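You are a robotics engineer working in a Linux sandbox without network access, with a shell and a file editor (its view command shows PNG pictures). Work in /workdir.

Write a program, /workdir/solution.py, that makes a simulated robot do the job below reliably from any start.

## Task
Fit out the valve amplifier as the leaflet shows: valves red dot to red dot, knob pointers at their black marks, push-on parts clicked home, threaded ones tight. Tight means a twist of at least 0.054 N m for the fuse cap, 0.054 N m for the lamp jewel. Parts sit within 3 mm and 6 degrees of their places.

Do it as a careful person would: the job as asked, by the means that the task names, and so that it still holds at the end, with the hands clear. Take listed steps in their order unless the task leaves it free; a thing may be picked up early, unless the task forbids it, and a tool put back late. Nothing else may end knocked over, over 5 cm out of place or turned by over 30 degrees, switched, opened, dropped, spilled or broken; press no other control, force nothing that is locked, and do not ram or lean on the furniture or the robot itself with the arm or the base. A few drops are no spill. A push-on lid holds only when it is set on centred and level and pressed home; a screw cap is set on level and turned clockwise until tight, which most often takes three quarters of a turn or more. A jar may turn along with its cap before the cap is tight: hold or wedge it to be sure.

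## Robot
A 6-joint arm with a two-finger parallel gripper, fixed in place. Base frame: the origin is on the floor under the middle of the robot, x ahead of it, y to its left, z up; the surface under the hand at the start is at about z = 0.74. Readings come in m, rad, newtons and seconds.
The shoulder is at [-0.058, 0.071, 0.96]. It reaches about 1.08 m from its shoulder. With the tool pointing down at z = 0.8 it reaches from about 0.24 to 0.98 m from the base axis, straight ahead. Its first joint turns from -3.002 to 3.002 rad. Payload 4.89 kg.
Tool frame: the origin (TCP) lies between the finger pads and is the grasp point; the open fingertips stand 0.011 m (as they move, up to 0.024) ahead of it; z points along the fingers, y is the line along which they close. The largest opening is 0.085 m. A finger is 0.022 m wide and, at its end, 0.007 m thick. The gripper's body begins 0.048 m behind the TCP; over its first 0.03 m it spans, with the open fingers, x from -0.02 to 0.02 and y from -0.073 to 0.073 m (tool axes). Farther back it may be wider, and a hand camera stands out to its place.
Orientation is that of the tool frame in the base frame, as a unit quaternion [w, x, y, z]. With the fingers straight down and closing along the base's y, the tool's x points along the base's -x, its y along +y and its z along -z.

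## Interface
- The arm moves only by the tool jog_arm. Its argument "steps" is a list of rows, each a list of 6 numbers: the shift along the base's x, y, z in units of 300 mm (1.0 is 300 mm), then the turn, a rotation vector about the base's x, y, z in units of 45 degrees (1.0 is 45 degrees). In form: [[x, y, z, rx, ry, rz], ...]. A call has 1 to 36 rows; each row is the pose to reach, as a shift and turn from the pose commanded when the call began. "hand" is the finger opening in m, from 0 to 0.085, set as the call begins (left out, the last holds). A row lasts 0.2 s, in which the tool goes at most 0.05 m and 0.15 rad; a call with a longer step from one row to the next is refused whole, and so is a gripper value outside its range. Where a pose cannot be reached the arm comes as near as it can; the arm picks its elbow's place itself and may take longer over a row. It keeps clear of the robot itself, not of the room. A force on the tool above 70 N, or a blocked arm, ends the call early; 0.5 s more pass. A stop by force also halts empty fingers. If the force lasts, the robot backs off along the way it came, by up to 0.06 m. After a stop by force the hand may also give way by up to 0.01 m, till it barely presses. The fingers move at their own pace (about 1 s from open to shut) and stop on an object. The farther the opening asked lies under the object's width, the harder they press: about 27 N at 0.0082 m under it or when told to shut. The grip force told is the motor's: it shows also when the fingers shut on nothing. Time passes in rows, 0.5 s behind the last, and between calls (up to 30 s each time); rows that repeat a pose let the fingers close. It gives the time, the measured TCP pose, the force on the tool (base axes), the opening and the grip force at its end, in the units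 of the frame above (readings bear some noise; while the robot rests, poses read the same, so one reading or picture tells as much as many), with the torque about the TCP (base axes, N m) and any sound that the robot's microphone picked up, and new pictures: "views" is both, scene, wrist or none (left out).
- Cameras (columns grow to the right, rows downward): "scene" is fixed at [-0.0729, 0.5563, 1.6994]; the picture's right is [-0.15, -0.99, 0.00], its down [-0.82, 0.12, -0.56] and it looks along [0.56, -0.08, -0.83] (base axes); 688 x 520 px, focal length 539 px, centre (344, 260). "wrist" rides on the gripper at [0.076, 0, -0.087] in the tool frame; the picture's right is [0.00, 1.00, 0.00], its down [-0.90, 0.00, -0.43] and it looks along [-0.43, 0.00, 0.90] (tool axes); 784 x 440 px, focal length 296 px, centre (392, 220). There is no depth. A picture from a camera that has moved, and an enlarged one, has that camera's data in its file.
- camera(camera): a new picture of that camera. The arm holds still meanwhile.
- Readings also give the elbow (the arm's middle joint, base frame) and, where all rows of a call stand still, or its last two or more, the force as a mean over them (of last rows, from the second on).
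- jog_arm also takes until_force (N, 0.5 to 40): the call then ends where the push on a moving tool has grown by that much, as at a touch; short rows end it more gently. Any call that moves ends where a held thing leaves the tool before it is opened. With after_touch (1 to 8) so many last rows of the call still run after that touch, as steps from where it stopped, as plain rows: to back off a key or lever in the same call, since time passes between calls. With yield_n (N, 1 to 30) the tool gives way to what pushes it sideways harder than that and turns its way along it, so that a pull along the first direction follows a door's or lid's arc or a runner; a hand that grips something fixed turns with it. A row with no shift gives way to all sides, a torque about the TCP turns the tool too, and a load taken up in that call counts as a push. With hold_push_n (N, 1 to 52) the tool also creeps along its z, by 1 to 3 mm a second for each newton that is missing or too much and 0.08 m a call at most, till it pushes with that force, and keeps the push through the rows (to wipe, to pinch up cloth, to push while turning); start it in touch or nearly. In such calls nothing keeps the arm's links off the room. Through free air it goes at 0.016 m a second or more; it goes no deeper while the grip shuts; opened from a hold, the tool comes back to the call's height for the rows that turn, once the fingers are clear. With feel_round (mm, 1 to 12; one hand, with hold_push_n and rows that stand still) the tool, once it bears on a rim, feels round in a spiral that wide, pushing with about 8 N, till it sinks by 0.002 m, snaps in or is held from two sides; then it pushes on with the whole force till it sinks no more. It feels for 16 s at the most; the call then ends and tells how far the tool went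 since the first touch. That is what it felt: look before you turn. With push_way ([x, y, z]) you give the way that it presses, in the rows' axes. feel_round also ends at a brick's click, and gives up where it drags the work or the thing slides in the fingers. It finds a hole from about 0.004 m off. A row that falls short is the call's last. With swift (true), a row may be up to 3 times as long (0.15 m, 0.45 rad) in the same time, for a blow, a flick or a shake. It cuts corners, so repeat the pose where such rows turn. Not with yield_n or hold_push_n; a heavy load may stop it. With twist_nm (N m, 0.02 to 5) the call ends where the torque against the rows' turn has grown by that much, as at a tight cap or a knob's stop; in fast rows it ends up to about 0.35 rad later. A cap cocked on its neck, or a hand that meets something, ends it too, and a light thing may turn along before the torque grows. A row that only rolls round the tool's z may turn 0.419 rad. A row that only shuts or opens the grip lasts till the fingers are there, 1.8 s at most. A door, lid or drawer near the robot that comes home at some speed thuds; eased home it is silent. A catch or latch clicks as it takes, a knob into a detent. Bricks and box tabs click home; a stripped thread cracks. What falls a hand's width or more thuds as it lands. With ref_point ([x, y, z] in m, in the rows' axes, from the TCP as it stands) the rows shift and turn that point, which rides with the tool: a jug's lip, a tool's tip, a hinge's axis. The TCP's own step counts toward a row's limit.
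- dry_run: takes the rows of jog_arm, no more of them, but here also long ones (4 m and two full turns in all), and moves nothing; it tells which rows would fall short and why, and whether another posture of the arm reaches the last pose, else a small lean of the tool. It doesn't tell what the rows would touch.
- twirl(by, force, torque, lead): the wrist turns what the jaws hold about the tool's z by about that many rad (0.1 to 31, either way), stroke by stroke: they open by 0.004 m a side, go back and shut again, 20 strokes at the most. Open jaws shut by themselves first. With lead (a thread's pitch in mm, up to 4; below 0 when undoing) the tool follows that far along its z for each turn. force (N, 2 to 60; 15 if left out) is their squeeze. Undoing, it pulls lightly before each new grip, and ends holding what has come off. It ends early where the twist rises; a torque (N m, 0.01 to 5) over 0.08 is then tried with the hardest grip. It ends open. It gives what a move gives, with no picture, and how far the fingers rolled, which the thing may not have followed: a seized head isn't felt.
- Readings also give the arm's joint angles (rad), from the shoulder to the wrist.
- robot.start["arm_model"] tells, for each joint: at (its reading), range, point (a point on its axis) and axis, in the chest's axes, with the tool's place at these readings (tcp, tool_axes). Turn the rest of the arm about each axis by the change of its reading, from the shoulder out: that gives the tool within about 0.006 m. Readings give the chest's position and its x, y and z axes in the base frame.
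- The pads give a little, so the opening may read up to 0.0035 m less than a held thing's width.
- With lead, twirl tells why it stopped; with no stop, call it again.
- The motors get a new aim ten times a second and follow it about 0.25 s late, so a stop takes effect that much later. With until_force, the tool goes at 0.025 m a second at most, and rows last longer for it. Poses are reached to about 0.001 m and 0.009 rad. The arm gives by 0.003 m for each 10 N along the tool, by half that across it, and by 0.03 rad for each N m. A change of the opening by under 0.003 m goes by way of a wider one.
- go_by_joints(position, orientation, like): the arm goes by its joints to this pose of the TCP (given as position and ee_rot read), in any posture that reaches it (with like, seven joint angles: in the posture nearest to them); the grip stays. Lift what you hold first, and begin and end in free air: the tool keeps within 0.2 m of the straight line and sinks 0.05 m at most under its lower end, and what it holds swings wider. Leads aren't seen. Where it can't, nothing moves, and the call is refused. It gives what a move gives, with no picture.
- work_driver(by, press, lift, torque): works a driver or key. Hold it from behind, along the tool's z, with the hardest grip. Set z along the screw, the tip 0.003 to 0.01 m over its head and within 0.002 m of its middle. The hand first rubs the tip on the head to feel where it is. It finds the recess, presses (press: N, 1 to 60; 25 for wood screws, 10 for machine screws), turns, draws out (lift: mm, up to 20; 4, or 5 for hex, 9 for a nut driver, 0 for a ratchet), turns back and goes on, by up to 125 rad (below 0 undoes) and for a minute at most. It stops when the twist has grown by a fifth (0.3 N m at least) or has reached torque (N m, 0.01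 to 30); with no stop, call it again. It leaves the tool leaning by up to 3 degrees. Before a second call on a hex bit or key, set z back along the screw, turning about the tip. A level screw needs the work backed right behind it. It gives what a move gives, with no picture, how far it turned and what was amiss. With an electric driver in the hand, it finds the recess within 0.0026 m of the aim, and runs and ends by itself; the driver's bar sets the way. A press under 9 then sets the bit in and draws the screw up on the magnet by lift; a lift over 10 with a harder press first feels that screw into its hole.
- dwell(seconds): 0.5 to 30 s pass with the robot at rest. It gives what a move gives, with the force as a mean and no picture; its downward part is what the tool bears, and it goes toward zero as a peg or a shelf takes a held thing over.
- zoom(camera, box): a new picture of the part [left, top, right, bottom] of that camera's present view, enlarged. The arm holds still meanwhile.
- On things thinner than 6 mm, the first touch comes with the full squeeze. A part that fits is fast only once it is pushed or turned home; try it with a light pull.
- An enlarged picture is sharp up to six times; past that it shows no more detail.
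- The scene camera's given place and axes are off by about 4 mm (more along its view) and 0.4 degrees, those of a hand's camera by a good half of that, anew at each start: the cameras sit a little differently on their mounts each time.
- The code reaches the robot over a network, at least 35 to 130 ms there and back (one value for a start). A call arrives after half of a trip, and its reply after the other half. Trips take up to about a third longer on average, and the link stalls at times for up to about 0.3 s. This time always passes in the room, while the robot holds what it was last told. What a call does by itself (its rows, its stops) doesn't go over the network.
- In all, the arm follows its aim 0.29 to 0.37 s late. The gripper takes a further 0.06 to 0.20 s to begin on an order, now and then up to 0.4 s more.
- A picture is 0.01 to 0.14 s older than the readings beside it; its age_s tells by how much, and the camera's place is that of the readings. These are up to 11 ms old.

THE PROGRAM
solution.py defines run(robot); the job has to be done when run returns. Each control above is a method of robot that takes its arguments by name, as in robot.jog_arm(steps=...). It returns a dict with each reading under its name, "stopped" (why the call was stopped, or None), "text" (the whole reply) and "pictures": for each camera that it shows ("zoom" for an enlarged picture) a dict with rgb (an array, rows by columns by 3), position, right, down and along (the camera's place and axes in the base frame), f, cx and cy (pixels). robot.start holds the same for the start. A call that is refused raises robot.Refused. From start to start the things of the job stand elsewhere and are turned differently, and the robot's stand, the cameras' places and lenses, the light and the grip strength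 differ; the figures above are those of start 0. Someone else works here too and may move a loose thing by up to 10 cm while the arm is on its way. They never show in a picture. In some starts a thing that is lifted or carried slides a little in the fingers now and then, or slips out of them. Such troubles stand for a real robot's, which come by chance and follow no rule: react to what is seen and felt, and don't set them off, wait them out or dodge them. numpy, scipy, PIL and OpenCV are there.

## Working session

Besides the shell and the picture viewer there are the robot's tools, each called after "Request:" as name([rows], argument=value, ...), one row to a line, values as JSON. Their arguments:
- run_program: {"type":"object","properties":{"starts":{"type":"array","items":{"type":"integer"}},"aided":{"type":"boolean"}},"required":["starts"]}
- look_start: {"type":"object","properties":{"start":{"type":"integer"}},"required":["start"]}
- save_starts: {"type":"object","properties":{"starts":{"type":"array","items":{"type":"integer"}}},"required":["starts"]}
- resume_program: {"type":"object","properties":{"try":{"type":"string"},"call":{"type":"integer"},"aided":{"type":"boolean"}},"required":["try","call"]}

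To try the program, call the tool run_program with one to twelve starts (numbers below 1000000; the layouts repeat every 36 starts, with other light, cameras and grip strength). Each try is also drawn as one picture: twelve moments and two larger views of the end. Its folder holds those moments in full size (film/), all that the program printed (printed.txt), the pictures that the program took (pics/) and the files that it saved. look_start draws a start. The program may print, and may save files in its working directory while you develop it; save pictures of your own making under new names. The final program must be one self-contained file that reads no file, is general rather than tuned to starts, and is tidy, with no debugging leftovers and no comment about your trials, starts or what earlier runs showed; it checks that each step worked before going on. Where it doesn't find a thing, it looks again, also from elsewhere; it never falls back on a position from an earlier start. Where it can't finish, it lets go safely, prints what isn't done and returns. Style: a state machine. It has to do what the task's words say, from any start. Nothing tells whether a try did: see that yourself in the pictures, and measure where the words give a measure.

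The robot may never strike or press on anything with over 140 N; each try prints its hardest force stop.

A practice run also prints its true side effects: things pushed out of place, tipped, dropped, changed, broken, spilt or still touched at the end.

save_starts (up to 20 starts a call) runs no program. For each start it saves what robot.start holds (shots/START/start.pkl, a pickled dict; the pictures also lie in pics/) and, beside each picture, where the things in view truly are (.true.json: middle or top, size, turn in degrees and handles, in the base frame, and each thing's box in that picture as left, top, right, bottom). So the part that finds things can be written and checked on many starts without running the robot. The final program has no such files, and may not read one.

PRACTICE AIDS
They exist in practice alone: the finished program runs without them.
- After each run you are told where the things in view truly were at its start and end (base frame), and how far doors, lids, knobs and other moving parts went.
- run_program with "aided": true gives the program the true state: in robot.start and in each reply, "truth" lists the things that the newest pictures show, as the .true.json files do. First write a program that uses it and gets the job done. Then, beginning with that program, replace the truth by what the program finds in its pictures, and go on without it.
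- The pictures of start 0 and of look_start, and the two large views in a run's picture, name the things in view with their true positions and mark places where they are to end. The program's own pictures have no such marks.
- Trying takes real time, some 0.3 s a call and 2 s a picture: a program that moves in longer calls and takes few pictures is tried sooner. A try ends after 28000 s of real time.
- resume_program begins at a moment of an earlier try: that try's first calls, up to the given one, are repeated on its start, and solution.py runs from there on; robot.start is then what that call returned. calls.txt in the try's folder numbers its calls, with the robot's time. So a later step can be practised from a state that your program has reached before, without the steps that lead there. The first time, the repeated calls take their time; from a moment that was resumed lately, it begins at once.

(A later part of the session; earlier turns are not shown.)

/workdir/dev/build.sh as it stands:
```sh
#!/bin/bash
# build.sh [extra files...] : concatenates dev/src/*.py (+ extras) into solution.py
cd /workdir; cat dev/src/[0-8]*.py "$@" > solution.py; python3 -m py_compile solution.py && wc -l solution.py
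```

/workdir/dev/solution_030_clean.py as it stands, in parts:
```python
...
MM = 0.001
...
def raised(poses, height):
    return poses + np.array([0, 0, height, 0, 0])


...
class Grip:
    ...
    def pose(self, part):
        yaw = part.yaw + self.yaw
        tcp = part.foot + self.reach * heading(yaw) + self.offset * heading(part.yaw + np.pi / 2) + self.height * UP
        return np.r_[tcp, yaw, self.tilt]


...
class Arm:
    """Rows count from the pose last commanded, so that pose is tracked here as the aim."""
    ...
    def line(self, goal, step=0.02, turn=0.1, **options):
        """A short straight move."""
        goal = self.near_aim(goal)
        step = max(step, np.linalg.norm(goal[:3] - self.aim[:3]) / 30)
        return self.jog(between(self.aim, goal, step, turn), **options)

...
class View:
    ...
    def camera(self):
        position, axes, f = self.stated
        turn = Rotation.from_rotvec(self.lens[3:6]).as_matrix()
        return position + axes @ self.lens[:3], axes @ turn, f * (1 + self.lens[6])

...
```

Request:
run_program(starts=[720,722,724,726,730,753,740,363,735,737,727,751])

```text
start 720: the program ran to its end; ended at 1271 s after 558 calls; force stops 0; side effects: none; picture: runs/030_start720/film.png
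truly, at the start (base frame, m): amplifier chassis middle [0.659, 0.451, 0.805], turned -131.0 degrees; glass fuse middle [0.273, 0.681, 0.76], turned -35.0 degrees; small valve middle [0.169, 0.607, 0.766], turned -96.0 degrees; valve shield middle [0.418, 0.701, 0.769], turned 109.0 degrees; small valve middle [0.351, 0.549, 0.766], turned 131.0 degrees; valve shield middle [0.202, 0.769, 0.769], turned -27.0 degrees; small valve middle [0.298, 0.647, 0.766], turned -133.0 degrees; valve shield middle [0.416, 0.535, 0.769], turned -51.0 degrees; output valve middle [0.652, 0.209, 0.788], turned -82.0 degrees; output valve middle [0.807, 0.304, 0.782], turned -67.0 degrees; rectifier valve middle [0.603, 0.171, 0.797], turned -37.0 degrees; pointer knob middle [0.71, 0.014, 0.748], turned 8.0 degrees; pointer knob middle [0.785, 0.073, 0.748], turned 26.0 degrees; fuse cap middle [0.642, 0.087, 0.751], turned 169.0 degrees; valve holder middle [0.23, 0.62, 0.753], turned -35.0 degrees
truly, at the end (base frame, m): amplifier chassis middle [0.659, 0.451, 0.805], turned -131.0 degrees; small valve middle [0.686, 0.494, 0.826], turned -132.0 degrees; valve shield middle [0.722, 0.536, 0.831], turned 18.0 degrees; small valve middle [0.758, 0.577, 0.826], turned -131.0 degrees; valve shield middle [0.686, 0.494, 0.831], turned -148.0 degrees; small valve middle [0.722, 0.536, 0.826], turned -132.0 degrees; valve shield middle [0.758, 0.577, 0.831], turned 27.0 degrees; output valve middle [0.597, 0.393, 0.841], turned -131.0 degrees; output valve middle [0.639, 0.442, 0.841], turned -131.0 degrees; rectifier valve middle [0.554, 0.344, 0.85], turned -132.0 degrees; pointer knob middle [0.623, 0.511, 0.809], turned -131.0 degrees; pointer knob middle [0.696, 0.594,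 0.809], turned -131.0 degrees; pointer knob middle [0.66, 0.553, 0.809], turned -131.0 degrees; fuse cap middle [0.558, 0.44, 0.823], turned 108.0 degrees; lamp jewel middle [0.509, 0.383, 0.812], turned -180.0 degrees; valve holder middle [0.651, 0.209, 0.753], turned -52.0 degrees
Trouble: the lamp jewel is not between the fingers

start 722: the program ran to its end; ended at 1066 s after 477 calls; force stops 0; side effects: none; picture: runs/030_start722/film.png
truly, at the start (base frame, m): amplifier chassis middle [0.823, -0.05, 0.805], turned -174.0 degrees; glass fuse middle [0.691, 0.132, 0.76], turned -122.0 degrees; small valve middle [0.568, 0.208, 0.779], turned -97.0 degrees; valve shield middle [0.653, 0.298, 0.769], turned 6.0 degrees; small valve middle [0.667, 0.193, 0.766], turned -147.0 degrees; valve shield middle [0.838, 0.459, 0.769], turned 152.0 degrees; small valve middle [0.73, 0.153, 0.766], turned -167.0 degrees; valve shield middle [0.615, 0.408, 0.769], turned -55.0 degrees; output valve middle [0.77, -0.223, 0.788], turned -121.0 degrees; output valve middle [0.858, -0.299, 0.782], turned 72.0 degrees; rectifier valve middle [0.708, -0.223, 0.797], turned -76.0 degrees; pointer knob middle [0.627, -0.253, 0.748], turned -135.0 degrees; pointer knob middle [0.63, -0.332, 0.748], turned 24.0 degrees; pointer knob middle [0.689, -0.369, 0.748], turned -82.0 degrees; fuse cap middle [0.867, -0.355, 0.751], turned 6.0 degrees; lamp jewel middle [0.514, -0.176, 0.749], turned 130.0 degrees
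truly, at the end (base frame, m): amplifier chassis middle [0.823, -0.05, 0.805], turned -174.0 degrees; small valve middle [0.872, -0.037, 0.826], turned -175.0 degrees; valve shield middle [0.982, -0.026, 0.831], turned -38.0 degrees; small valve middle [0.927, -0.032, 0.826], turned -174.0 degrees; valve shield middle [0.927, -0.032, 0.831], turned 38.0 degrees; small valve middle [0.982, -0.026, 0.826], turned -174.0 degrees; valve shield middle [0.872, -0.037, 0.831], turned -168.0 degrees; output valve middle [0.803, -0.044, 0.841], turned -174.0 degrees; output valve middle [0.738, -0.051, 0.841], turned -175.0 degrees; rectifier valve middle [0.673, -0.058, 0.85], turned -174.0 degrees; pointer knob middle [0.948, 0.029, 0.809], turned -174.0 degrees; pointer knob middle [0.893, 0.023, 0.809], turned -174.0 degrees; pointer knob middle [0.838, 0.018, 0.809], turned -174.0 degrees; fuse cap middle [0.742, 0.01, 0.823], turned -68.0 degrees; lamp jewel middle [0.667, 0.002, 0.812], turned 26.0 degrees; valve holder middle [0.77, -0.223, 0.753], turned -91.0 degrees

start 724: the program ran to its end; ended at 1234 s after 547 calls; force stops 0; side effects: none; picture: runs/030_start724/film.png
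truly, at the start (base frame, m): amplifier chassis middle [0.679, -0.321, 0.805], turned -3.0 degrees; small valve middle [0.551, -0.065, 0.766], turned -131.0 degrees; valve shield middle [0.632, -0.145, 0.769], turned -89.0 degrees; small valve middle [0.615, -0.013, 0.766], turned -176.0 degrees; valve shield middle [0.596, 0.114, 0.769], turned -60.0 degrees; small valve middle [0.73, -0.048, 0.766], turned 22.0 degrees; valve shield middle [0.662, 0.225, 0.769], turned 156.0 degrees; output valve middle [0.652, -0.488, 0.788], turned -123.0 degrees; output valve middle [0.894, -0.476, 0.782], turned 24.0 degrees; rectifier valve middle [0.59, -0.484, 0.797], turned -78.0 degrees; pointer knob middle [0.498, -0.665, 0.748], turned 59.0 degrees; pointer knob middle [0.741, -0.584, 0.748], turned 143.0 degrees; pointer knob middle [0.856, -0.544, 0.748], turned -7.0 degrees; fuse cap middle [0.845, -0.602, 0.751], turned 14.0 degrees; lamp jewel middle [0.647, -0.581, 0.749], turned -151.0 degrees; valve holder middle [0.619, 0.026, 0.753], turned -96.0 degrees
truly, at the end (base frame, m): amplifier chassis middle [0.679, -0.321, 0.805], turned -3.0 degrees; small valve middle [0.519, -0.321, 0.826], turned -6.0 degrees; valve shield middle [0.519, -0.321, 0.831], turned -31.0 degrees; small valve middle [0.574, -0.324, 0.826], turned -3.0 degrees; valve shield middle [0.574, -0.324, 0.831], turned -53.0 degrees; small valve middle [0.629, -0.327, 0.826], turned -3.0 degrees; valve shield middle [0.629, -0.327, 0.831], turned 173.0 degrees; output valve middle [0.698, -0.33, 0.841], turned -2.0 degrees; output valve middle [0.763, -0.334, 0.841], turned -3.0 degrees; rectifier valve middle [0.828, -0.337, 0.85], turned -2.0 degrees; pointer knob middle [0.599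, -0.383, 0.809], turned -3.0 degrees; pointer knob middle [0.544, -0.38, 0.809], turned -3.0 degrees; pointer knob middle [0.653, -0.386, 0.809], turned -4.0 degrees; fuse cap middle [0.75, -0.393, 0.823], turned -179.0 degrees; lamp jewel middle [0.825, -0.397, 0.812], turned 96.0 degrees; valve holder middle [0.652, -0.488, 0.753], turned -93.0 degrees

start 726: the program ran to its end; ended at 1116 s after 487 calls; force stops 0; side effects: none; picture: runs/030_start726/film.png
truly, at the start (base frame, m): amplifier chassis middle [0.577, 0.455, 0.805], turned -52.0 degrees; small valve middle [0.299, 0.658, 0.766], turned 68.0 degrees; valve shield middle [0.17, 0.61, 0.769], turned -161.0 degrees; small valve middle [0.353, 0.63, 0.779], turned -85.0 degrees; valve shield middle [0.332, 0.818, 0.769], turned 122.0 degrees; small valve middle [0.472, 0.689, 0.766], turned 152.0 degrees; valve shield middle [0.384, 0.762, 0.769], turned -30.0 degrees; output valve middle [0.752, 0.259, 0.788], turned -75.0 degrees; output valve middle [0.845, 0.488, 0.782], turned 37.0 degrees; rectifier valve middle [0.625, 0.161, 0.756], turned 71.0 degrees; pointer knob middle [0.753, 0.151, 0.748], turned 22.0 degrees; pointer knob middle [0.879, 0.199, 0.748], turned -48.0 degrees; pointer knob middle [0.939, 0.36, 0.748], turned -132.0 degrees; fuse cap middle [0.864, 0.072, 0.751], turned 63.0 degrees; lamp jewel middle [0.394, 0.391, 0.749], turned 8.0 degrees; valve holder middle [0.367, 0.644, 0.753], turned -45.0 degrees
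truly, at the end (base frame, m): amplifier chassis middle [0.577, 0.455, 0.805], turned -52.0 degrees; small valve middle [0.54, 0.49, 0.826], turned -53.0 degrees; valve shield middle [0.54, 0.49, 0.831], turned -43.0 degrees; small valve middle [0.506, 0.533, 0.826], turned -52.0 degrees; valve shield middle [0.506, 0.533, 0.831], turned -170.0 degrees; small valve middle [0.472, 0.576, 0.826], turned -52.0 degrees; valve shield middle [0.472, 0.576, 0.831], turned 98.0 degrees; output valve middle [0.583, 0.435, 0.841], turned -52.0 degrees; output valve middle [0.623, 0.384, 0.841], turned -52.0 degrees; rectifier valve middle [0.664, 0.333, 0.85], turned -53.0 degrees; pointer knob middle [0.444, 0.518, 0.809], turned -52.0 degrees; pointer knob middle [0.512, 0.432, 0.809], turned -52.0 degrees; pointer knob middle [0.478, 0.475, 0.809], turned -52.0 degrees; fuse cap middle [0.57, 0.354, 0.823], turned 151.0 degrees; lamp jewel middle [0.616, 0.295, 0.812], turned 70.0 degrees; leaflet middle [0.555, 0.827, 0.873], turned -43.0 degrees

start 730: the program ran to its end; ended at 1054 s after 466 calls; force stops 0; side effects: none; picture: runs/030_start730/film.png
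truly, at the start (base frame, m): amplifier chassis middle [0.541, -0.374, 0.805], turned -143.0 degrees; small valve middle [0.611, -0.053, 0.779], turned -104.0 degrees; valve shield middle [0.834, -0.16, 0.769], turned 38.0 degrees; small valve middle [0.69, -0.116, 0.779], turned 14.0 degrees; valve shield middle [0.732, -0.011, 0.769], turned -128.0 degrees; small valve middle [0.73, -0.191, 0.766], turned -26.0 degrees; valve shield middle [0.806, -0.009, 0.769], turned -131.0 degrees; output valve middle [0.387, -0.587, 0.788], turned -164.0 degrees; output valve middle [0.431, -0.63, 0.788], turned -89.0 degrees; rectifier valve middle [0.206, -0.434, 0.756], turned -27.0 degrees; pointer knob middle [0.292, -0.614, 0.748], turned -81.0 degrees; pointer knob middle [0.186, -0.684, 0.748], turned -49.0 degrees; pointer knob middle [0.409, -0.726, 0.748], turned 0.0 degrees; fuse cap middle [0.282, -0.486, 0.751], turned 44.0 degrees; lamp jewel middle [0.423, -0.265, 0.749], turned 147.0 degrees; valve holder middle [0.387, -0.587, 0.753], turned -134.0 degrees
truly, at the end (base frame, m): amplifier chassis middle [0.541, -0.374, 0.805], turned -143.0 degrees; small valve middle [0.576, -0.337, 0.826], turned -143.0 degrees; valve shield middle [0.664, -0.271, 0.831], turned -85.0 degrees; small valve middle [0.62, -0.304, 0.826], turned -144.0 degrees; valve shield middle [0.62, -0.304, 0.831], turned -151.0 degrees; small valve middle [0.664, -0.271, 0.826], turned -143.0 degrees; valve shield middle [0.576, -0.337, 0.831], turned 106.0 degrees; output valve middle [0.52, -0.38, 0.841], turned -144.0 degrees; output valve middle [0.468, -0.419, 0.841], turned -143.0 degrees; rectifier valve middle [0.417, -0.458, 0.85], turned -142.0 degrees; pointer knob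 middle [0.607, -0.242, 0.809], turned -143.0 degrees; pointer knob middle [0.519, -0.308, 0.809], turned -143.0 degrees; pointer knob middle [0.563, -0.275, 0.809], turned -143.0 degrees; fuse cap middle [0.44, -0.365, 0.823], turned -54.0 degrees; lamp jewel middle [0.38, -0.41, 0.812], turned 74.0 degrees; valve holder middle [0.387, -0.587, 0.753], turned -134.0 degrees

start 753: the program ran to its end; ended at 1330 s after 623 calls; force stops 0; side effects: none; picture: runs/030_start753/film.png
truly, at the start (base frame, m): amplifier chassis middle [0.727, 0.524, 0.805], turned 40.0 degrees; small valve middle [0.373, 0.64, 0.779], turned -21.0 degrees; valve shield middle [0.543, 0.591, 0.769], turned -136.0 degrees; small valve middle [0.373, 0.743, 0.766], turned 4.0 degrees; valve shield middle [0.549, 0.701, 0.769], turned -135.0 degrees; small valve middle [0.488, 0.858, 0.766], turned -13.0 degrees; valve shield middle [0.3, 0.609, 0.769], turned 112.0 degrees; output valve middle [0.883, 0.345, 0.788], turned -63.0 degrees; output valve middle [0.841, 0.422, 0.782], turned -106.0 degrees; rectifier valve middle [0.849, 0.293, 0.797], turned -18.0 degrees; pointer knob middle [0.737, 0.167, 0.748], turned -3.0 degrees; pointer knob middle [1.032, 0.379, 0.748], turned -170.0 degrees; lamp jewel middle [0.579, 0.329, 0.749], turned -147.0 degrees
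truly, at the end (base frame, m): amplifier chassis middle [0.727, 0.524, 0.805], turned 40.0 degrees; small valve middle [0.609, 0.416, 0.826], turned 41.0 degrees; valve shield middle [0.609, 0.416, 0.831], turned 64.0 degrees; small valve middle [0.651, 0.451, 0.826], turned 41.0 degrees; valve shield middle [0.651, 0.451, 0.831], turned -155.0 degrees; small valve middle [0.694, 0.485, 0.826], turned 41.0 degrees; valve shield middle [0.694, 0.486, 0.831], turned -168.0 degrees; output valve middle [0.798, 0.572, 0.841], turned 40.0 degrees; output valve middle [0.748, 0.53, 0.841], turned 40.0 degrees; rectifier valve middle [0.848, 0.613, 0.85], turned 39.0 degrees; pointer knob middle [0.668, 0.389, 0.809], turned 40.0 degrees; pointer knob middle [0.71, 0.424, 0.809], turned 39.0 degrees; pointer knob middle [0.752, 0.459, 0.809], turned 40.0 degrees; fuse cap middle [0.828, 0.519, 0.823], turned -25.0 degrees; lamp jewel middle [0.886, 0.567, 0.812], turned -69.0 degrees; valve holder middle [0.424, 0.689, 0.753], turned -46.0 degrees

start 740: the program ran to its end; ended at 635 s after 281 calls; force stops 0; side effects: none; picture: runs/030_start740/film.png
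truly, at the start (base frame, m): amplifier chassis middle [0.272, -0.375, 0.805], turned -113.0 degrees; small valve middle [0.489, -0.137, 0.766], turned 93.0 degrees; valve shield middle [0.573, -0.103, 0.769], turned 99.0 degrees; small valve middle [0.477, -0.206, 0.779], turned -175.0 degrees; valve shield middle [0.49, -0.022, 0.769], turned 82.0 degrees; small valve middle [0.542, -0.196, 0.766], turned -76.0 degrees; valve shield middle [0.401, -0.102, 0.769], turned -67.0 degrees; output valve middle [0.182, -0.7, 0.788], turned -158.0 degrees; output valve middle [0.231, -0.738, 0.788], turned -83.0 degrees; rectifier valve middle [-0.008, -0.561, 0.756], turned -137.0 degrees; pointer knob middle [-0.008, -0.685, 0.748], turned 27.0 degrees; pointer knob middle [0.072, -0.76, 0.748], turned -176.0 degrees; pointer knob middle [-0.034, -0.63, 0.748], turned -63.0 degrees; fuse cap middle [0.456, -0.631, 0.751], turned 164.0 degrees; lamp jewel middle [0.194, -0.847, 0.749], turned 61.0 degrees; valve holder middle [0.182, -0.7, 0.753], turned -128.0 degrees
truly, at the end (base frame, m): amplifier chassis middle [0.272, -0.375, 0.805], turned -113.0 degrees; valve shield middle [0.284, -0.326, 0.831], turned 34.0 degrees; valve shield middle [0.306, -0.275, 0.831], turned -90.0 degrees; valve shield middle [0.327, -0.224, 0.831], turned -20.0 degrees; output valve middle [0.257, -0.39, 0.841], turned -112.0 degrees; output valve middle [0.232, -0.45, 0.841], turned -113.0 degrees; rectifier valve middle [0.312, -0.665, 0.756], turned -177.0 degrees; pointer knob middle [-0.008, -0.685, 0.748], turned 27.0 degrees; pointer knob middle [0.072, -0.76, 0.748], turned -176.0 degrees; pointer knob middle [-0.034, -0.63, 0.748], turned -63.0 degrees; fuse cap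 middle [0.456, -0.631, 0.751], turned 164.0 degrees; lamp jewel middle [0.194, -0.847, 0.749], turned 61.0 degrees; valve holder middle [0.182, -0.7, 0.753], turned -128.0 degrees; leaflet middle [0.677, -0.391, 0.873], turned -140.0 degrees
Trouble: the rectifier valve did not come to rest on the table
Trouble: the rectifier valve did not come to rest on the table
Trouble: the rectifier valve did not come to rest on the table
Trouble: the rectifier valve did not come to rest on the table
Trouble: the rectifier valve did not come to rest on the table
Not done: rectifier valve
Not done: glass fuse
Not done: fuse cap
Not done: lamp jewel
Not done: pointer knob
Not done: pointer knob
Not done: pointer knob

start 363: the program ran to its end; ended at 1045 s after 473 calls; force stops 0; side effects: none; picture: runs/030_start363/film.png
truly, at the start (base frame, m): amplifier chassis middle [0.396, -0.52, 0.805], turned -138.0 degrees; small valve middle [0.377, -0.343, 0.766], turned 28.0 degrees; valve shield middle [0.309, -0.374, 0.769], turned -39.0 degrees; small valve middle [0.528, -0.313, 0.766], turned 29.0 degrees; valve shield middle [0.468, -0.197, 0.769], turned 159.0 degrees; small valve middle [0.62, -0.318, 0.779], turned -80.0 degrees; valve shield middle [0.621, -0.153, 0.769], turned 145.0 degrees; output valve middle [0.188, -0.682, 0.788], turned -165.0 degrees; output valve middle [0.368, -0.808, 0.782], turned 133.0 degrees; rectifier valve middle [0.05, -0.663, 0.756], turned 45.0 degrees; pointer knob middle [0.006, -0.691, 0.748], turned -99.0 degrees; pointer knob middle [0.219, -0.798, 0.748], turned -148.0 degrees; pointer knob middle [0.057, -0.743, 0.748], turned -120.0 degrees; fuse cap middle [0.141, -0.716, 0.751], turned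 -30.0 degrees; lamp jewel middle [0.075, -0.804, 0.749], turned 100.0 degrees
truly, at the end (base frame, m): amplifier chassis middle [0.396, -0.52, 0.805], turned -138.0 degrees; small valve middle [0.468, -0.443, 0.826], turned -138.0 degrees; valve shield middle [0.509, -0.406, 0.831], turned -157.0 degrees; small valve middle [0.509, -0.406, 0.826], turned -139.0 degrees; valve shield middle [0.468, -0.443, 0.831], turned 141.0 degrees; small valve middle [0.428, -0.48, 0.826], turned -137.0 degrees; valve shield middle [0.428, -0.48, 0.831], turned 27.0 degrees; output valve middle [0.376, -0.527, 0.841], turned -138.0 degrees; output valve middle [0.328, -0.571, 0.841], turned -138.0 degrees; rectifier valve middle [0.28, -0.615, 0.85], turned -137.0 degrees; pointer knob middle [0.368, -0.456, 0.809], turned -138.0 degrees; pointer knob middle [0.449, -0.382, 0.809], turned -138.0 degrees; pointer knob middle [0.409, -0.419, 0.809], turned -138.0 degrees; fuse cap middle [0.295, -0.52, 0.823], turned -78.0 degrees; lamp jewel middle [0.239, -0.57, 0.812], turned 71.0 degrees; valve holder middle [0.188, -0.682, 0.753], turned -135.0 degrees

start 735: the program ran to its end; ended at 1241 s after 541 calls; force stops 0; side effects: none; picture: runs/030_start735/film.png
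truly, at the start (base frame, m): amplifier chassis middle [0.695, -0.391, 0.805], turned -175.0 degrees; small valve middle [0.446, -0.083, 0.766], turned -138.0 degrees; valve shield middle [0.504, 0.075, 0.769], turned -18.0 degrees; small valve middle [0.537, 0.002, 0.766], turned -89.0 degrees; valve shield middle [0.525, -0.215, 0.769], turned -131.0 degrees; small valve middle [0.687, -0.048, 0.766], turned 47.0 degrees; valve shield middle [0.671, 0.121, 0.769], turned 48.0 degrees; output valve middle [0.581, -0.585, 0.788], turned -125.0 degrees; output valve middle [0.642, -0.59, 0.788], turned -50.0 degrees; rectifier valve middle [0.437, -0.668, 0.756], turned -155.0 degrees; pointer knob middle [0.608, -0.686, 0.748], turned 167.0 degrees; pointer knob middle [0.553, -0.73, 0.748], turned -101.0 degrees; pointer knob middle [0.669, -0.723, 0.748], turned -127.0 degrees; fuse cap middle [0.738, -0.713, 0.751], turned -131.0 degrees; lamp jewel middle [0.552, -0.671, 0.749], turned -17.0 degrees; valve holder middle [0.581, -0.585, 0.753], turned -95.0 degrees
truly, at the end (base frame, m): amplifier chassis middle [0.695, -0.391, 0.805], turned -175.0 degrees; small valve middle [0.799, -0.374, 0.826], turned -175.0 degrees; valve shield middle [0.744, -0.379, 0.831], turned -134.0 degrees; small valve middle [0.744, -0.379, 0.826], turned -174.0 degrees; valve shield middle [0.854, -0.369, 0.831], turned -86.0 degrees; small valve middle [0.854, -0.369, 0.826], turned -175.0 degrees; valve shield middle [0.799, -0.374, 0.831], turned -67.0 degrees; output valve middle [0.61, -0.391, 0.841], turned -175.0 degrees; output valve middle [0.675, -0.385, 0.841], turned -175.0 degrees; rectifier valve middle [0.545, -0.397, 0.85], turned -176.0 degrees; pointer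 knob middle [0.821, -0.314, 0.809], turned -175.0 degrees; pointer knob middle [0.711, -0.324, 0.809], turned -175.0 degrees; pointer knob middle [0.766, -0.319, 0.809], turned -175.0 degrees; fuse cap middle [0.615, -0.33, 0.823], turned -176.0 degrees; lamp jewel middle [0.54, -0.337, 0.812], turned -127.0 degrees; valve holder middle [0.581, -0.585, 0.753], turned -95.0 degrees
Trouble: the lamp jewel is no longer in its place

start 737: the program ran to its end; ended at 1185 s after 509 calls; force stops 0; side effects: none; picture: runs/030_start737/film.png
truly, at the start (base frame, m): amplifier chassis middle [0.852, -0.047, 0.805], turned -87.0 degrees; small valve middle [0.66, 0.269, 0.766], turned 58.0 degrees; valve shield middle [0.666, 0.168, 0.769], turned -116.0 degrees; small valve middle [0.779, 0.291, 0.766], turned 179.0 degrees; valve shield middle [0.906, 0.356, 0.769], turned 34.0 degrees; small valve middle [0.844, 0.266, 0.766], turned 36.0 degrees; valve shield middle [0.75, 0.413, 0.769], turned -133.0 degrees; output valve middle [0.815, -0.299, 0.788], turned -120.0 degrees; output valve middle [0.877, -0.299, 0.788], turned -45.0 degrees; rectifier valve middle [0.66, -0.333, 0.756], turned 39.0 degrees; pointer knob middle [0.625, -0.418, 0.748], turned 3.0 degrees; pointer knob middle [0.819, -0.42, 0.748], turned 129.0 degrees; pointer knob middle [0.978, -0.435, 0.748], turned 84.0 degrees; fuse cap middle [0.661, -0.084, 0.751], turned -178.0 degrees; lamp jewel middle [0.733, -0.368, 0.749], turned 108.0 degrees
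truly, at the end (base frame, m): amplifier chassis middle [0.852, -0.047, 0.805], turned -87.0 degrees; small valve middle [0.842, 0.002, 0.827], turned -87.0 degrees; valve shield middle [0.836, 0.112, 0.831], turned 177.0 degrees; small valve middle [0.838, 0.057, 0.826], turned -85.0 degrees; valve shield middle [0.839, 0.057, 0.831], turned 69.0 degrees; small valve middle [0.836, 0.112, 0.826], turned -87.0 degrees; valve shield middle [0.842, 0.002, 0.831], turned 140.0 degrees; output valve middle [0.845, -0.068, 0.841], turned -87.0 degrees; output valve middle [0.849, -0.133, 0.841], turned -87.0 degrees; rectifier valve middle [0.852, -0.198, 0.85], turned -88.0 degrees; pointer knob middle [0.782, 0.026, 0.809], turned -87.0 degrees; pointer knob middle [0.779, 0.081, 0.809], turned -87.0 degrees; pointer knob middle [0.785, -0.029, 0.809], turned -87.0 degrees; fuse cap middle [0.788, -0.126, 0.823], turned 145.0 degrees; lamp jewel middle [0.792, -0.201, 0.812], turned 81.0 degrees; valve holder middle [0.815, -0.299, 0.753], turned -90.0 degrees

start 727: the program ran to its end; ended at 1416 s after 594 calls; force stops 0; side effects: none; picture: runs/030_start727/film.png
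truly, at the start (base frame, m): amplifier chassis middle [0.844, -0.048, 0.805], turned 169.0 degrees; small valve middle [0.677, 0.206, 0.766], turned 164.0 degrees; valve shield middle [0.653, 0.403, 0.769], turned -13.0 degrees; small valve middle [0.703, 0.356, 0.766], turned 48.0 degrees; valve shield middle [0.544, 0.296, 0.769], turned 131.0 degrees; small valve middle [0.741, 0.227, 0.75], turned -11.0 degrees; valve shield middle [0.773, 0.396, 0.769], turned 27.0 degrees; output valve middle [0.726, -0.25, 0.788], turned -123.0 degrees; output valve middle [0.79, -0.302, 0.782], turned -162.0 degrees; rectifier valve middle [0.557, -0.286, 0.756], turned -100.0 degrees; pointer knob middle [0.685, -0.337, 0.748], turned -99.0 degrees; pointer knob middle [0.769, -0.363, 0.748], turned 178.0 degrees; pointer knob middle [0.689, -0.417, 0.748], turned -132.0 degrees; fuse cap middle [0.542, -0.197, 0.751], turned -179.0 degrees; lamp jewel middle [0.549, -0.38, 0.749], turned -107.0 degrees; valve holder middle [0.693, 0.313, 0.753], turned -101.0 degrees
truly, at the end (base frame, m): amplifier chassis middle [0.844, -0.048, 0.805], turned 169.0 degrees; small valve middle [1.003, -0.07, 0.826], turned 168.0 degrees; valve shield middle [0.895, -0.049, 0.831], turned -144.0 degrees; small valve middle [0.949, -0.06, 0.826], turned 169.0 degrees; valve shield middle [0.949, -0.06, 0.831], turned 60.0 degrees; small valve middle [0.895, -0.05, 0.826], turned 169.0 degrees; valve shield middle [1.003, -0.07, 0.831], turned 46.0 degrees; output valve middle [0.826, -0.036, 0.841], turned 170.0 degrees; output valve middle [0.762, -0.024, 0.841], turned 169.0 degrees; rectifier valve middle [0.699, -0.011, 0.85], turned 169.0 degrees; pointer knob middle [0.932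, 0.002, 0.809], turned 169.0 degrees; pointer knob middle [0.986, -0.008, 0.809], turned 169.0 degrees; pointer knob middle [0.878, 0.013, 0.809], turned 169.0 degrees; fuse cap middle [0.784, 0.033, 0.823], turned 80.0 degrees; lamp jewel middle [0.71, 0.048, 0.812], turned -176.0 degrees; valve holder middle [0.726, -0.251, 0.753], turned -93.0 degrees
Trouble: the output valve is not where it was seen

start 751: the program ran to its end; ended at 1160 s after 529 calls; force stops 0; side effects: none; picture: runs/030_start751/film.png
truly, at the start (base frame, m): amplifier chassis middle [0.38, -0.543, 0.805], turned -43.0 degrees; small valve middle [0.537, -0.126, 0.766], turned 23.0 degrees; valve shield middle [0.384, -0.239, 0.769], turned -168.0 degrees; small valve middle [0.524, -0.26, 0.779], turned -169.0 degrees; valve shield middle [0.463, -0.37, 0.769], turned -147.0 degrees; small valve middle [0.563, -0.291, 0.779], turned -69.0 degrees; valve shield middle [0.606, -0.145, 0.769], turned -9.0 degrees; output valve middle [0.274, -0.652, 0.782], turned 169.0 degrees; output valve middle [0.327, -0.772, 0.782], turned -138.0 degrees; rectifier valve middle [0.125, -0.642, 0.797], turned -114.0 degrees; pointer knob middle [0.059, -0.7, 0.748], turned 167.0 degrees; pointer knob middle [0.28, -0.856, 0.748], turned 170.0 degrees; pointer knob middle [0.176, -0.834, 0.748], turned 8.0 degrees; fuse cap middle [-0.041, -0.764, 0.751], turned 63.0 degrees; lamp jewel middle [0.16, -0.541, 0.749], turned 32.0 degrees; valve holder middle [0.54, -0.272, 0.753], turned -129.0 degrees
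truly, at the end (base frame, m): amplifier chassis middle [0.38, -0.543, 0.805], turned -43.0 degrees; small valve middle [0.338, -0.514, 0.826], turned -43.0 degrees; valve shield middle [0.298, -0.476, 0.831], turned -81.0 degrees; small valve middle [0.258, -0.439, 0.826], turned -43.0 degrees; valve shield middle [0.258, -0.439, 0.831], turned 70.0 degrees; small valve middle [0.298, -0.477, 0.826], turned -44.0 degrees; valve shield middle [0.338, -0.514, 0.831], turned -22.0 degrees; output valve middle [0.389, -0.562, 0.841], turned -43.0 degrees; output valve middle [0.436, -0.607, 0.841], turned -44.0 degrees; rectifier valve middle [0.484, -0.651, 0.85], turned -43.0 degrees; pointer knob middle [0.239, -0.5, 0.809], turned -43.0 degrees; pointer knob middle [0.319, -0.576, 0.809], turned -43.0 degrees; pointer knob middle [0.279, -0.538, 0.809], turned -43.0 degrees; fuse cap middle [0.388, -0.644, 0.823], turned -50.0 degrees; lamp jewel middle [0.443, -0.695, 0.812], turned -130.0 degrees; valve holder middle [0.54, -0.273, 0.753], turned -129.0 degrees
```

```bash
cd /workdir; ls runs/030_start740 runs/030_start740/film; tail -45 runs/030_start740/calls.txt | tr '\n' ';'; ls runs/030_start740/pics | tail -8
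```

```text
runs/030_start740:
calls.txt
film
film.png
pics
printed.txt
solution.py

runs/030_start740/film:
00_0s.png
01_28s.png
02_57s.png
03_83s.png
04_111s.png
05_173s.png
06_206s.png
07_269s.png
08_343s.png
09_433s.png
10_538s.png
11_635s.png
237 547.8 s jog_arm;238 550.2 s jog_arm;239 552.5 s jog_arm;240 554.1 s jog_arm;241 556.2 s jog_arm;242 557.6 s jog_arm;243 557.8 s zoom;244 559.4 s jog_arm;245 559.5 s zoom;246 561.8 s jog_arm;247 562.0 s zoom;248 572.0 s jog_arm;249 574.7 s jog_arm;250 574.9 s zoom;251 578.2 s jog_arm;252 579.8 s jog_arm;253 581.1 s jog_arm;254 584.9 s jog_arm;255 590.9 s jog_arm;256 592.2 s jog_arm;257 593.9 s jog_arm;258 594.9 s jog_arm;259 598.0 s jog_arm;260 599.7 s jog_arm;261 601.1 s jog_arm;262 602.8 s jog_arm;263 603.8 s jog_arm;264 606.9 s jog_arm;265 608.2 s jog_arm;266 609.8 s jog_arm;267 611.7 s jog_arm;268 612.6 s jog_arm;269 615.8 s jog_arm;270 617.0 s jog_arm;271 619.1 s jog_arm;272 620.5 s jog_arm;273 621.4 s jog_arm;274 624.6 s jog_arm;275 625.8 s jog_arm;276 627.8 s jog_arm;277 629.1 s jog_arm;278 630.1 s jog_arm;279 631.3 s jog_arm;280 632.5 s jog_arm;281 635.2 s jog_arm;282_zoom.json
282_zoom.png
284_zoom.json
284_zoom.png
286_zoom.json
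286_zoom.png
290_zoom.json
290_zoom.png
```

View /workdir/runs/030_start740/film.png

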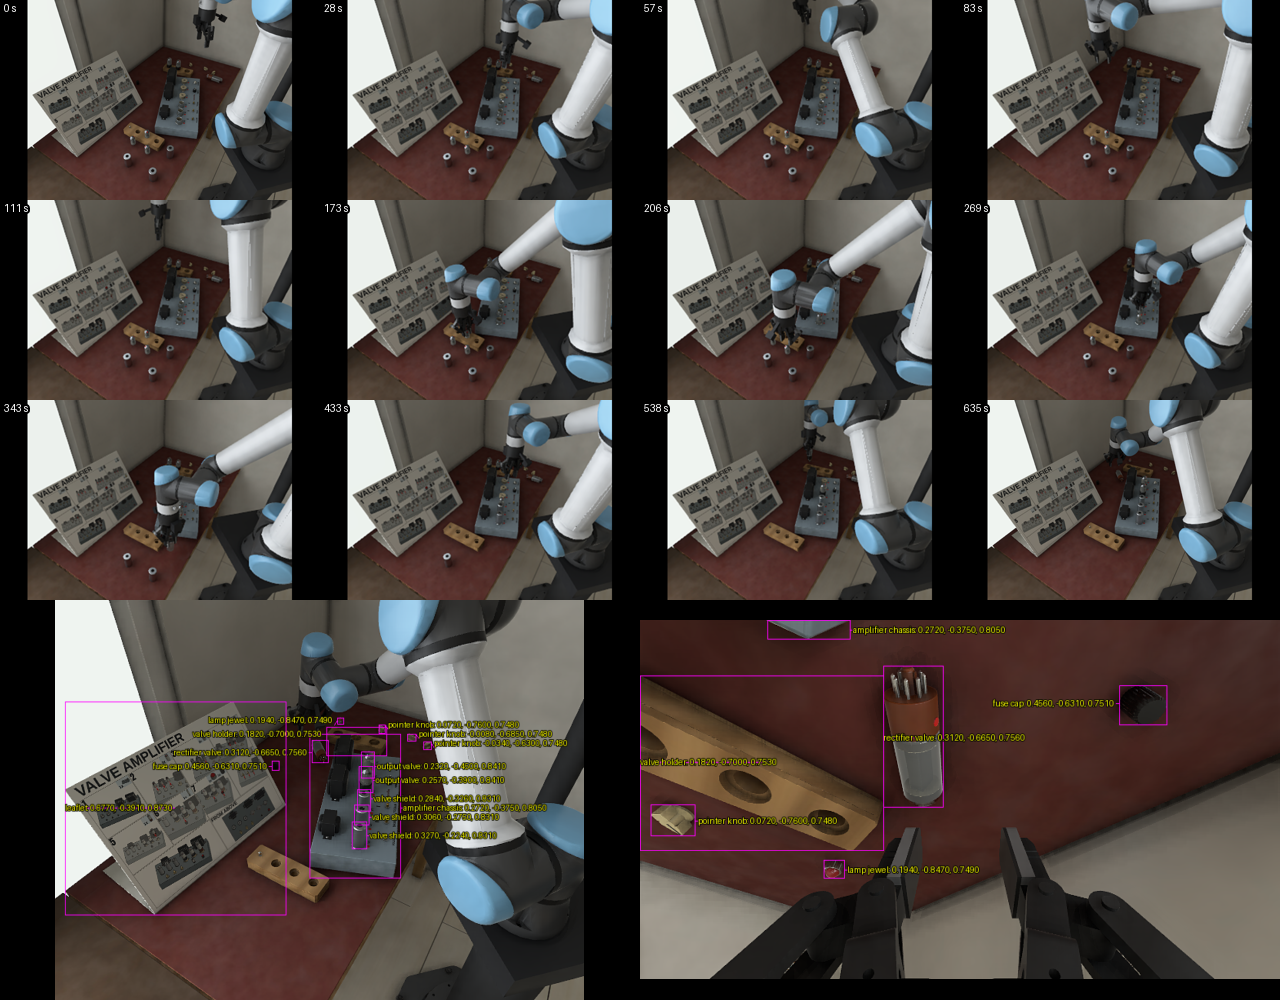

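```bash
cd /workdir; cat dev/expD.py; echo ------; cat dev/expE.py; sed -n 215,245p runs/030_start740/calls.txt | tr '\n' ';'; python3 - <<'E'
import cv2,numpy as np,glob
fs=sorted(glob.glob('/workdir/runs/030_start740/pics/*.png'),key=lambda f:int(f.split('/')[-1].split('_')[0]))[-8:]
print(fs)
ims=[cv2.resize(cv2.imread(f),(390,300)) for f in fs]
cv2.imwrite('/workdir/view/a.png',np.vstack([np.hstack(ims[:4]),np.hstack(ims[4:])]))
E
```

```text
def run(robot):
    import pickle
    kin = Kinematics(robot.start); arm = Arm(robot, kin); S = kin.shoulder
    rng = np.random.default_rng(7 + int(abs(robot.start['position'][0] * 1e4 + robot.start['force'][0] * 1e3 + robot.start['pictures']['wrist']['f'] * 100)))
    b0 = bearing(arm.position - S)
    arm.follow([np.r_[S[:2] + 0.55 * heading(b0)[:2], 1.15, arm.aim[3:]]], hand=0.04)
    arm.follow(kin.unwound(np.r_[arm.aim[:3], b0, 0]))
    out = []
    for k in range(900):
        z, yaw, tilt = rng.uniform(0.76, 1.25) if k % 2 else rng.uniform(0.76, 0.9), rng.uniform(-2.3, 2.3), np.clip(rng.normal(0, 0.45), -0.95, 0.95)
        mode = k % 3
        if mode == 0:
            b, r0 = rng.uniform(-1.5, 2.0), 0.46 + 0.2 * np.sin(tilt) * np.cos(yaw) + 0.3 * max(0, z - 1)
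        elif mode == 1:
            b, r0 = -1.25, rng.uniform(0.3, 0.85 - 0.4 * (z - 0.76)) + 0.2 * np.sin(tilt) * np.cos(yaw)
        else:
            b, r0 = rng.uniform(-1.5, 2.1), 0.42 + 0.2 * np.sin(tilt) * np.cos(yaw); z = rng.uniform(0.76, 0.86)
        arc = [np.r_[S[:2] + 0.55 * heading(c)[:2], 1.1, c, 0] for c in np.linspace(b0, b, 6)[1:]]
        first = np.r_[S[:2] + r0 * heading(b)[:2], z, b + yaw, tilt]
        sweep = turned(first, S, -0.028 * np.arange(1, 30)) if mode == 1 else [shifted(first, -0.009 * i * heading(b)) for i in range(1, 30)]
        poses = np.vstack([arc, (arc[-1] + first) / 2, first, sweep])
        if abs(kin.solve(poses)[1]).max() > 2.9: continue
        turns = Rotation.from_matrix(tool_axes(poses) @ arm.aim_axes.T).as_rotvec()
        rows = np.c_[(poses[:, :3] - arm.aim[:3]) / 0.3, turns / (np.pi / 4)].round(6)
        try:
            r = robot.dry_run(steps=rows.tolist()); out.append((poses, r['text']))
        except robot.Refused as e:
            out.append((poses, 'REFUSED ' + str(e)))
        if time.time() - T0 > 420: break
    pickle.dump(dict(out=out, S=S), open('dry.pkl', 'wb'))
    print(len(out))
------

def L(*a): pass
def run(robot):
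    st=robot.start; arm=Arm(robot,Kinematics(st))
    def show(tag): print(tag,((arm.position-arm.aim[:3])*1000).round(2),arm.force,arm.stopped,'|',[l for l in arm.text.splitlines() if not l.startswith(('time','position','ee_rot','ft_','grip','joint','elbow','chest'))])
    arm.follow([raised(arm.aim,0)]); 
    arm.line(raised(arm.aim,-1*MM),hold=2); show('null')
    seat=arm.position.copy()
    arm.feel_round(4); show('felt')
    arm.line(raised(arm.aim,-0.8*MM)); show('down')
    arm.set_hand(0.024); show('open')
    arm.line(raised(arm.aim,10*MM),hold=2); show('up')
    arm.follow([shifted(arm.aim,(0,0,0.1))]); arm.follow([shifted(arm.aim,(0.5,0,0))]); show('far')
215 495.7 s jog_arm;216 499.5 s jog_arm;217 503.2 s jog_arm;218 505.4 s jog_arm;219 509.7 s jog_arm;220 511.5 s jog_arm;221 513.1 s jog_arm;222 515.3 s jog_arm;223 517.1 s jog_arm;224 517.2 s zoom;225 521.0 s jog_arm;226 521.1 s zoom;227 523.8 s jog_arm;228 524.0 s zoom;229 526.1 s jog_arm;230 526.2 s zoom;231 530.4 s jog_arm;232 531.8 s jog_arm;233 533.3 s jog_arm;234 537.9 s jog_arm;235 541.7 s jog_arm;236 545.5 s jog_arm;237 547.8 s jog_arm;238 550.2 s jog_arm;239 552.5 s jog_arm;240 554.1 s jog_arm;241 556.2 s jog_arm;242 557.6 s jog_arm;243 557.8 s zoom;244 559.4 s jog_arm;245 559.5 s zoom;['/workdir/runs/030_start740/pics/262_zoom.png', '/workdir/runs/030_start740/pics/264_zoom.png', '/workdir/runs/030_start740/pics/266_zoom.png', '/workdir/runs/030_start740/pics/268_zoom.png', '/workdir/runs/030_start740/pics/282_zoom.png', '/workdir/runs/030_start740/pics/284_zoom.png', '/workdir/runs/030_start740/pics/286_zoom.png', '/workdir/runs/030_start740/pics/290_zoom.png']
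```

View /workdir/view/a.png

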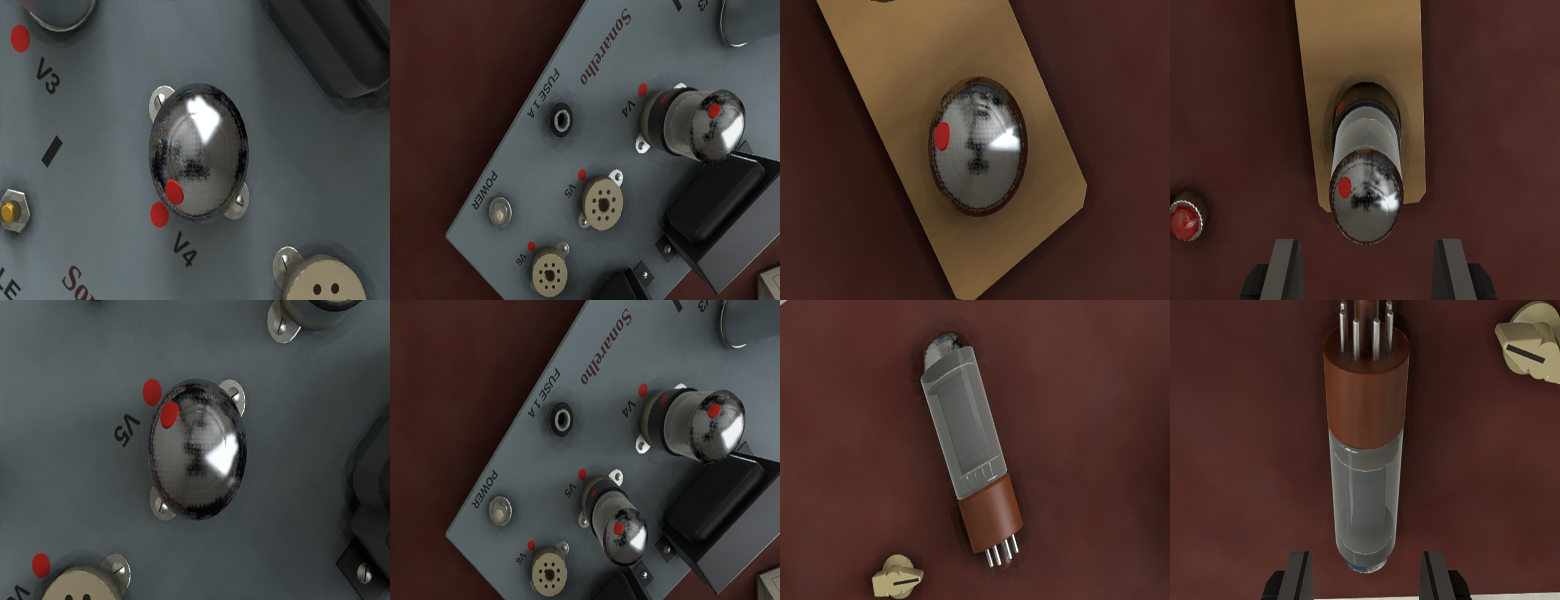

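```bash
cd /workdir; cat > dev/expG.py <<'E'

def L(*a): pass
class K0(Kinematics):
    def __init__(s): s.shoulder = np.array([0.06, 0, 0.96]); s.barred = []
def run(robot):
    arm = Arm(robot, K0()); arm.opening = 0
    def show(tag): print(tag, arm.pose.round(4), arm.width, arm.force, arm.torque, arm.stopped)
    show('start')
    robot.camera(camera='wrist'); robot.camera(camera='scene')
    for _ in range(3):
        arm.line(raised(arm.aim, -30 * MM), step=1 * MM, until_force=1.5); show('down')
        if arm.stopped: break
    robot.camera(camera='wrist')
    for _ in range(3):
        arm.line(raised(arm.aim, -20 * MM), step=1 * MM, until_force=4); show('more')
    robot.camera(camera='wrist')
E
dev/build.sh dev/expG.py
```

```text
1789 solution.py
```

Request:
resume_program(try="030_start740", call=255)

```text
start 740: the program ran to its end; ended at 596 s after 8 calls; force stops 0; side effects: va big2 is still touched; picture: runs/031_start740/film.png
truly, at the start (base frame, m): amplifier chassis middle [0.272, -0.375, 0.805], turned -113.0 degrees; small valve middle [0.489, -0.137, 0.766], turned 93.0 degrees; valve shield middle [0.573, -0.103, 0.769], turned 99.0 degrees; small valve middle [0.477, -0.206, 0.779], turned -175.0 degrees; valve shield middle [0.49, -0.022, 0.769], turned 82.0 degrees; small valve middle [0.542, -0.196, 0.766], turned -76.0 degrees; valve shield middle [0.401, -0.102, 0.769], turned -67.0 degrees; output valve middle [0.182, -0.7, 0.788], turned -158.0 degrees; output valve middle [0.231, -0.738, 0.788], turned -83.0 degrees; rectifier valve middle [-0.008, -0.561, 0.756], turned -137.0 degrees; pointer knob middle [-0.008, -0.685, 0.748], turned 27.0 degrees; pointer knob middle [0.072, -0.76, 0.748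], turned -176.0 degrees; pointer knob middle [-0.034, -0.63, 0.748], turned -63.0 degrees; fuse cap middle [0.456, -0.631, 0.751], turned 164.0 degrees; lamp jewel middle [0.194, -0.847, 0.749], turned 61.0 degrees; valve holder middle [0.182, -0.7, 0.753], turned -128.0 degrees
truly, at the end (base frame, m): amplifier chassis middle [0.272, -0.375, 0.805], turned -113.0 degrees; valve shield middle [0.284, -0.326, 0.831], turned 33.0 degrees; valve shield middle [0.306, -0.275, 0.831], turned -91.0 degrees; valve shield middle [0.327, -0.224, 0.831], turned -19.0 degrees; output valve middle [0.257, -0.39, 0.841], turned -113.0 degrees; output valve middle [0.232, -0.45, 0.841], turned -112.0 degrees; rectifier valve middle [0.34, -0.67, 0.781], turned -29.0 degrees; pointer knob middle [-0.008, -0.685, 0.748], turned 27.0 degrees; pointer knob middle [0.072, -0.76, 0.748], turned -176.0 degrees; fuse cap middle [0.456, -0.631, 0.751], turned 164.0 degrees; valve holder middle [0.182, -0.7, 0.753], turned -128.0 degrees; leaflet middle [0.677, -0.391, 0.873], turned -140.0 degrees
start [ 0.3391 -0.6699  0.8183 -1.8944  0.3279] 0.0311 [-0.1 -0.1 -1.6] [-0.02 -0.03  0.01] None
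down [ 0.3393 -0.6698  0.8176 -1.8944  0.3279] 0.0311 [ 0.   0.8 -0.8] [0.01 0.03 0.03] stopped in row 3: the force on the tool changed by as much as was asked; the commanded pose now lies on the row's line, as far along as the tool got
more [ 0.3391 -0.6702  0.8167 -1.8949  0.3283] 0.0311 [-0.1 -0.3 -0.1] [-0.01  0.02 -0.01] stopped in row 5: the force on the tool changed by as much as was asked; the commanded pose now lies on the row's line, as far along as the tool got
more [ 0.3399 -0.6714  0.8163 -1.8949  0.3283] 0.0311 [-0.6 -0.8  0.5] [0.03 0.03 0.03] stopped in row 5: the force on the tool changed by as much as was asked; the commanded pose now lies on the row's line, as far along as the tool got
more [ 0.3399 -0.6716  0.8161 -1.8944  0.3279] 0.0311 [-0.1  0.3  0.7] [ 0.02  0.02 -0.01] stopped in row 4: the force on the tool changed by as much as was asked; the commanded pose now lies on the row's line, as far along as the tool got
```

```bash
cd /workdir; ls runs/031_start740/pics | tail; python3 - <<'E'
import cv2,numpy as np,glob
fs=sorted(glob.glob('/workdir/runs/031_start740/pics/*.png'),key=lambda f:int(f.split('/')[-1].split('_')[0]))[-4:]
print(fs)
ims=[cv2.resize(cv2.imread(f),(784,440)) for f in fs]
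cv2.imwrite('/workdir/view/a.png',np.vstack([np.hstack(ims[:2]),np.hstack(ims[2:])]))
E
```

```text
297_wrist.json
297_wrist.png
298_scene.json
298_scene.png
300_wrist.json
300_wrist.png
304_wrist.json
304_wrist.png
['/workdir/runs/031_start740/pics/297_wrist.png', '/workdir/runs/031_start740/pics/298_scene.png', '/workdir/runs/031_start740/pics/300_wrist.png', '/workdir/runs/031_start740/pics/304_wrist.png']
```

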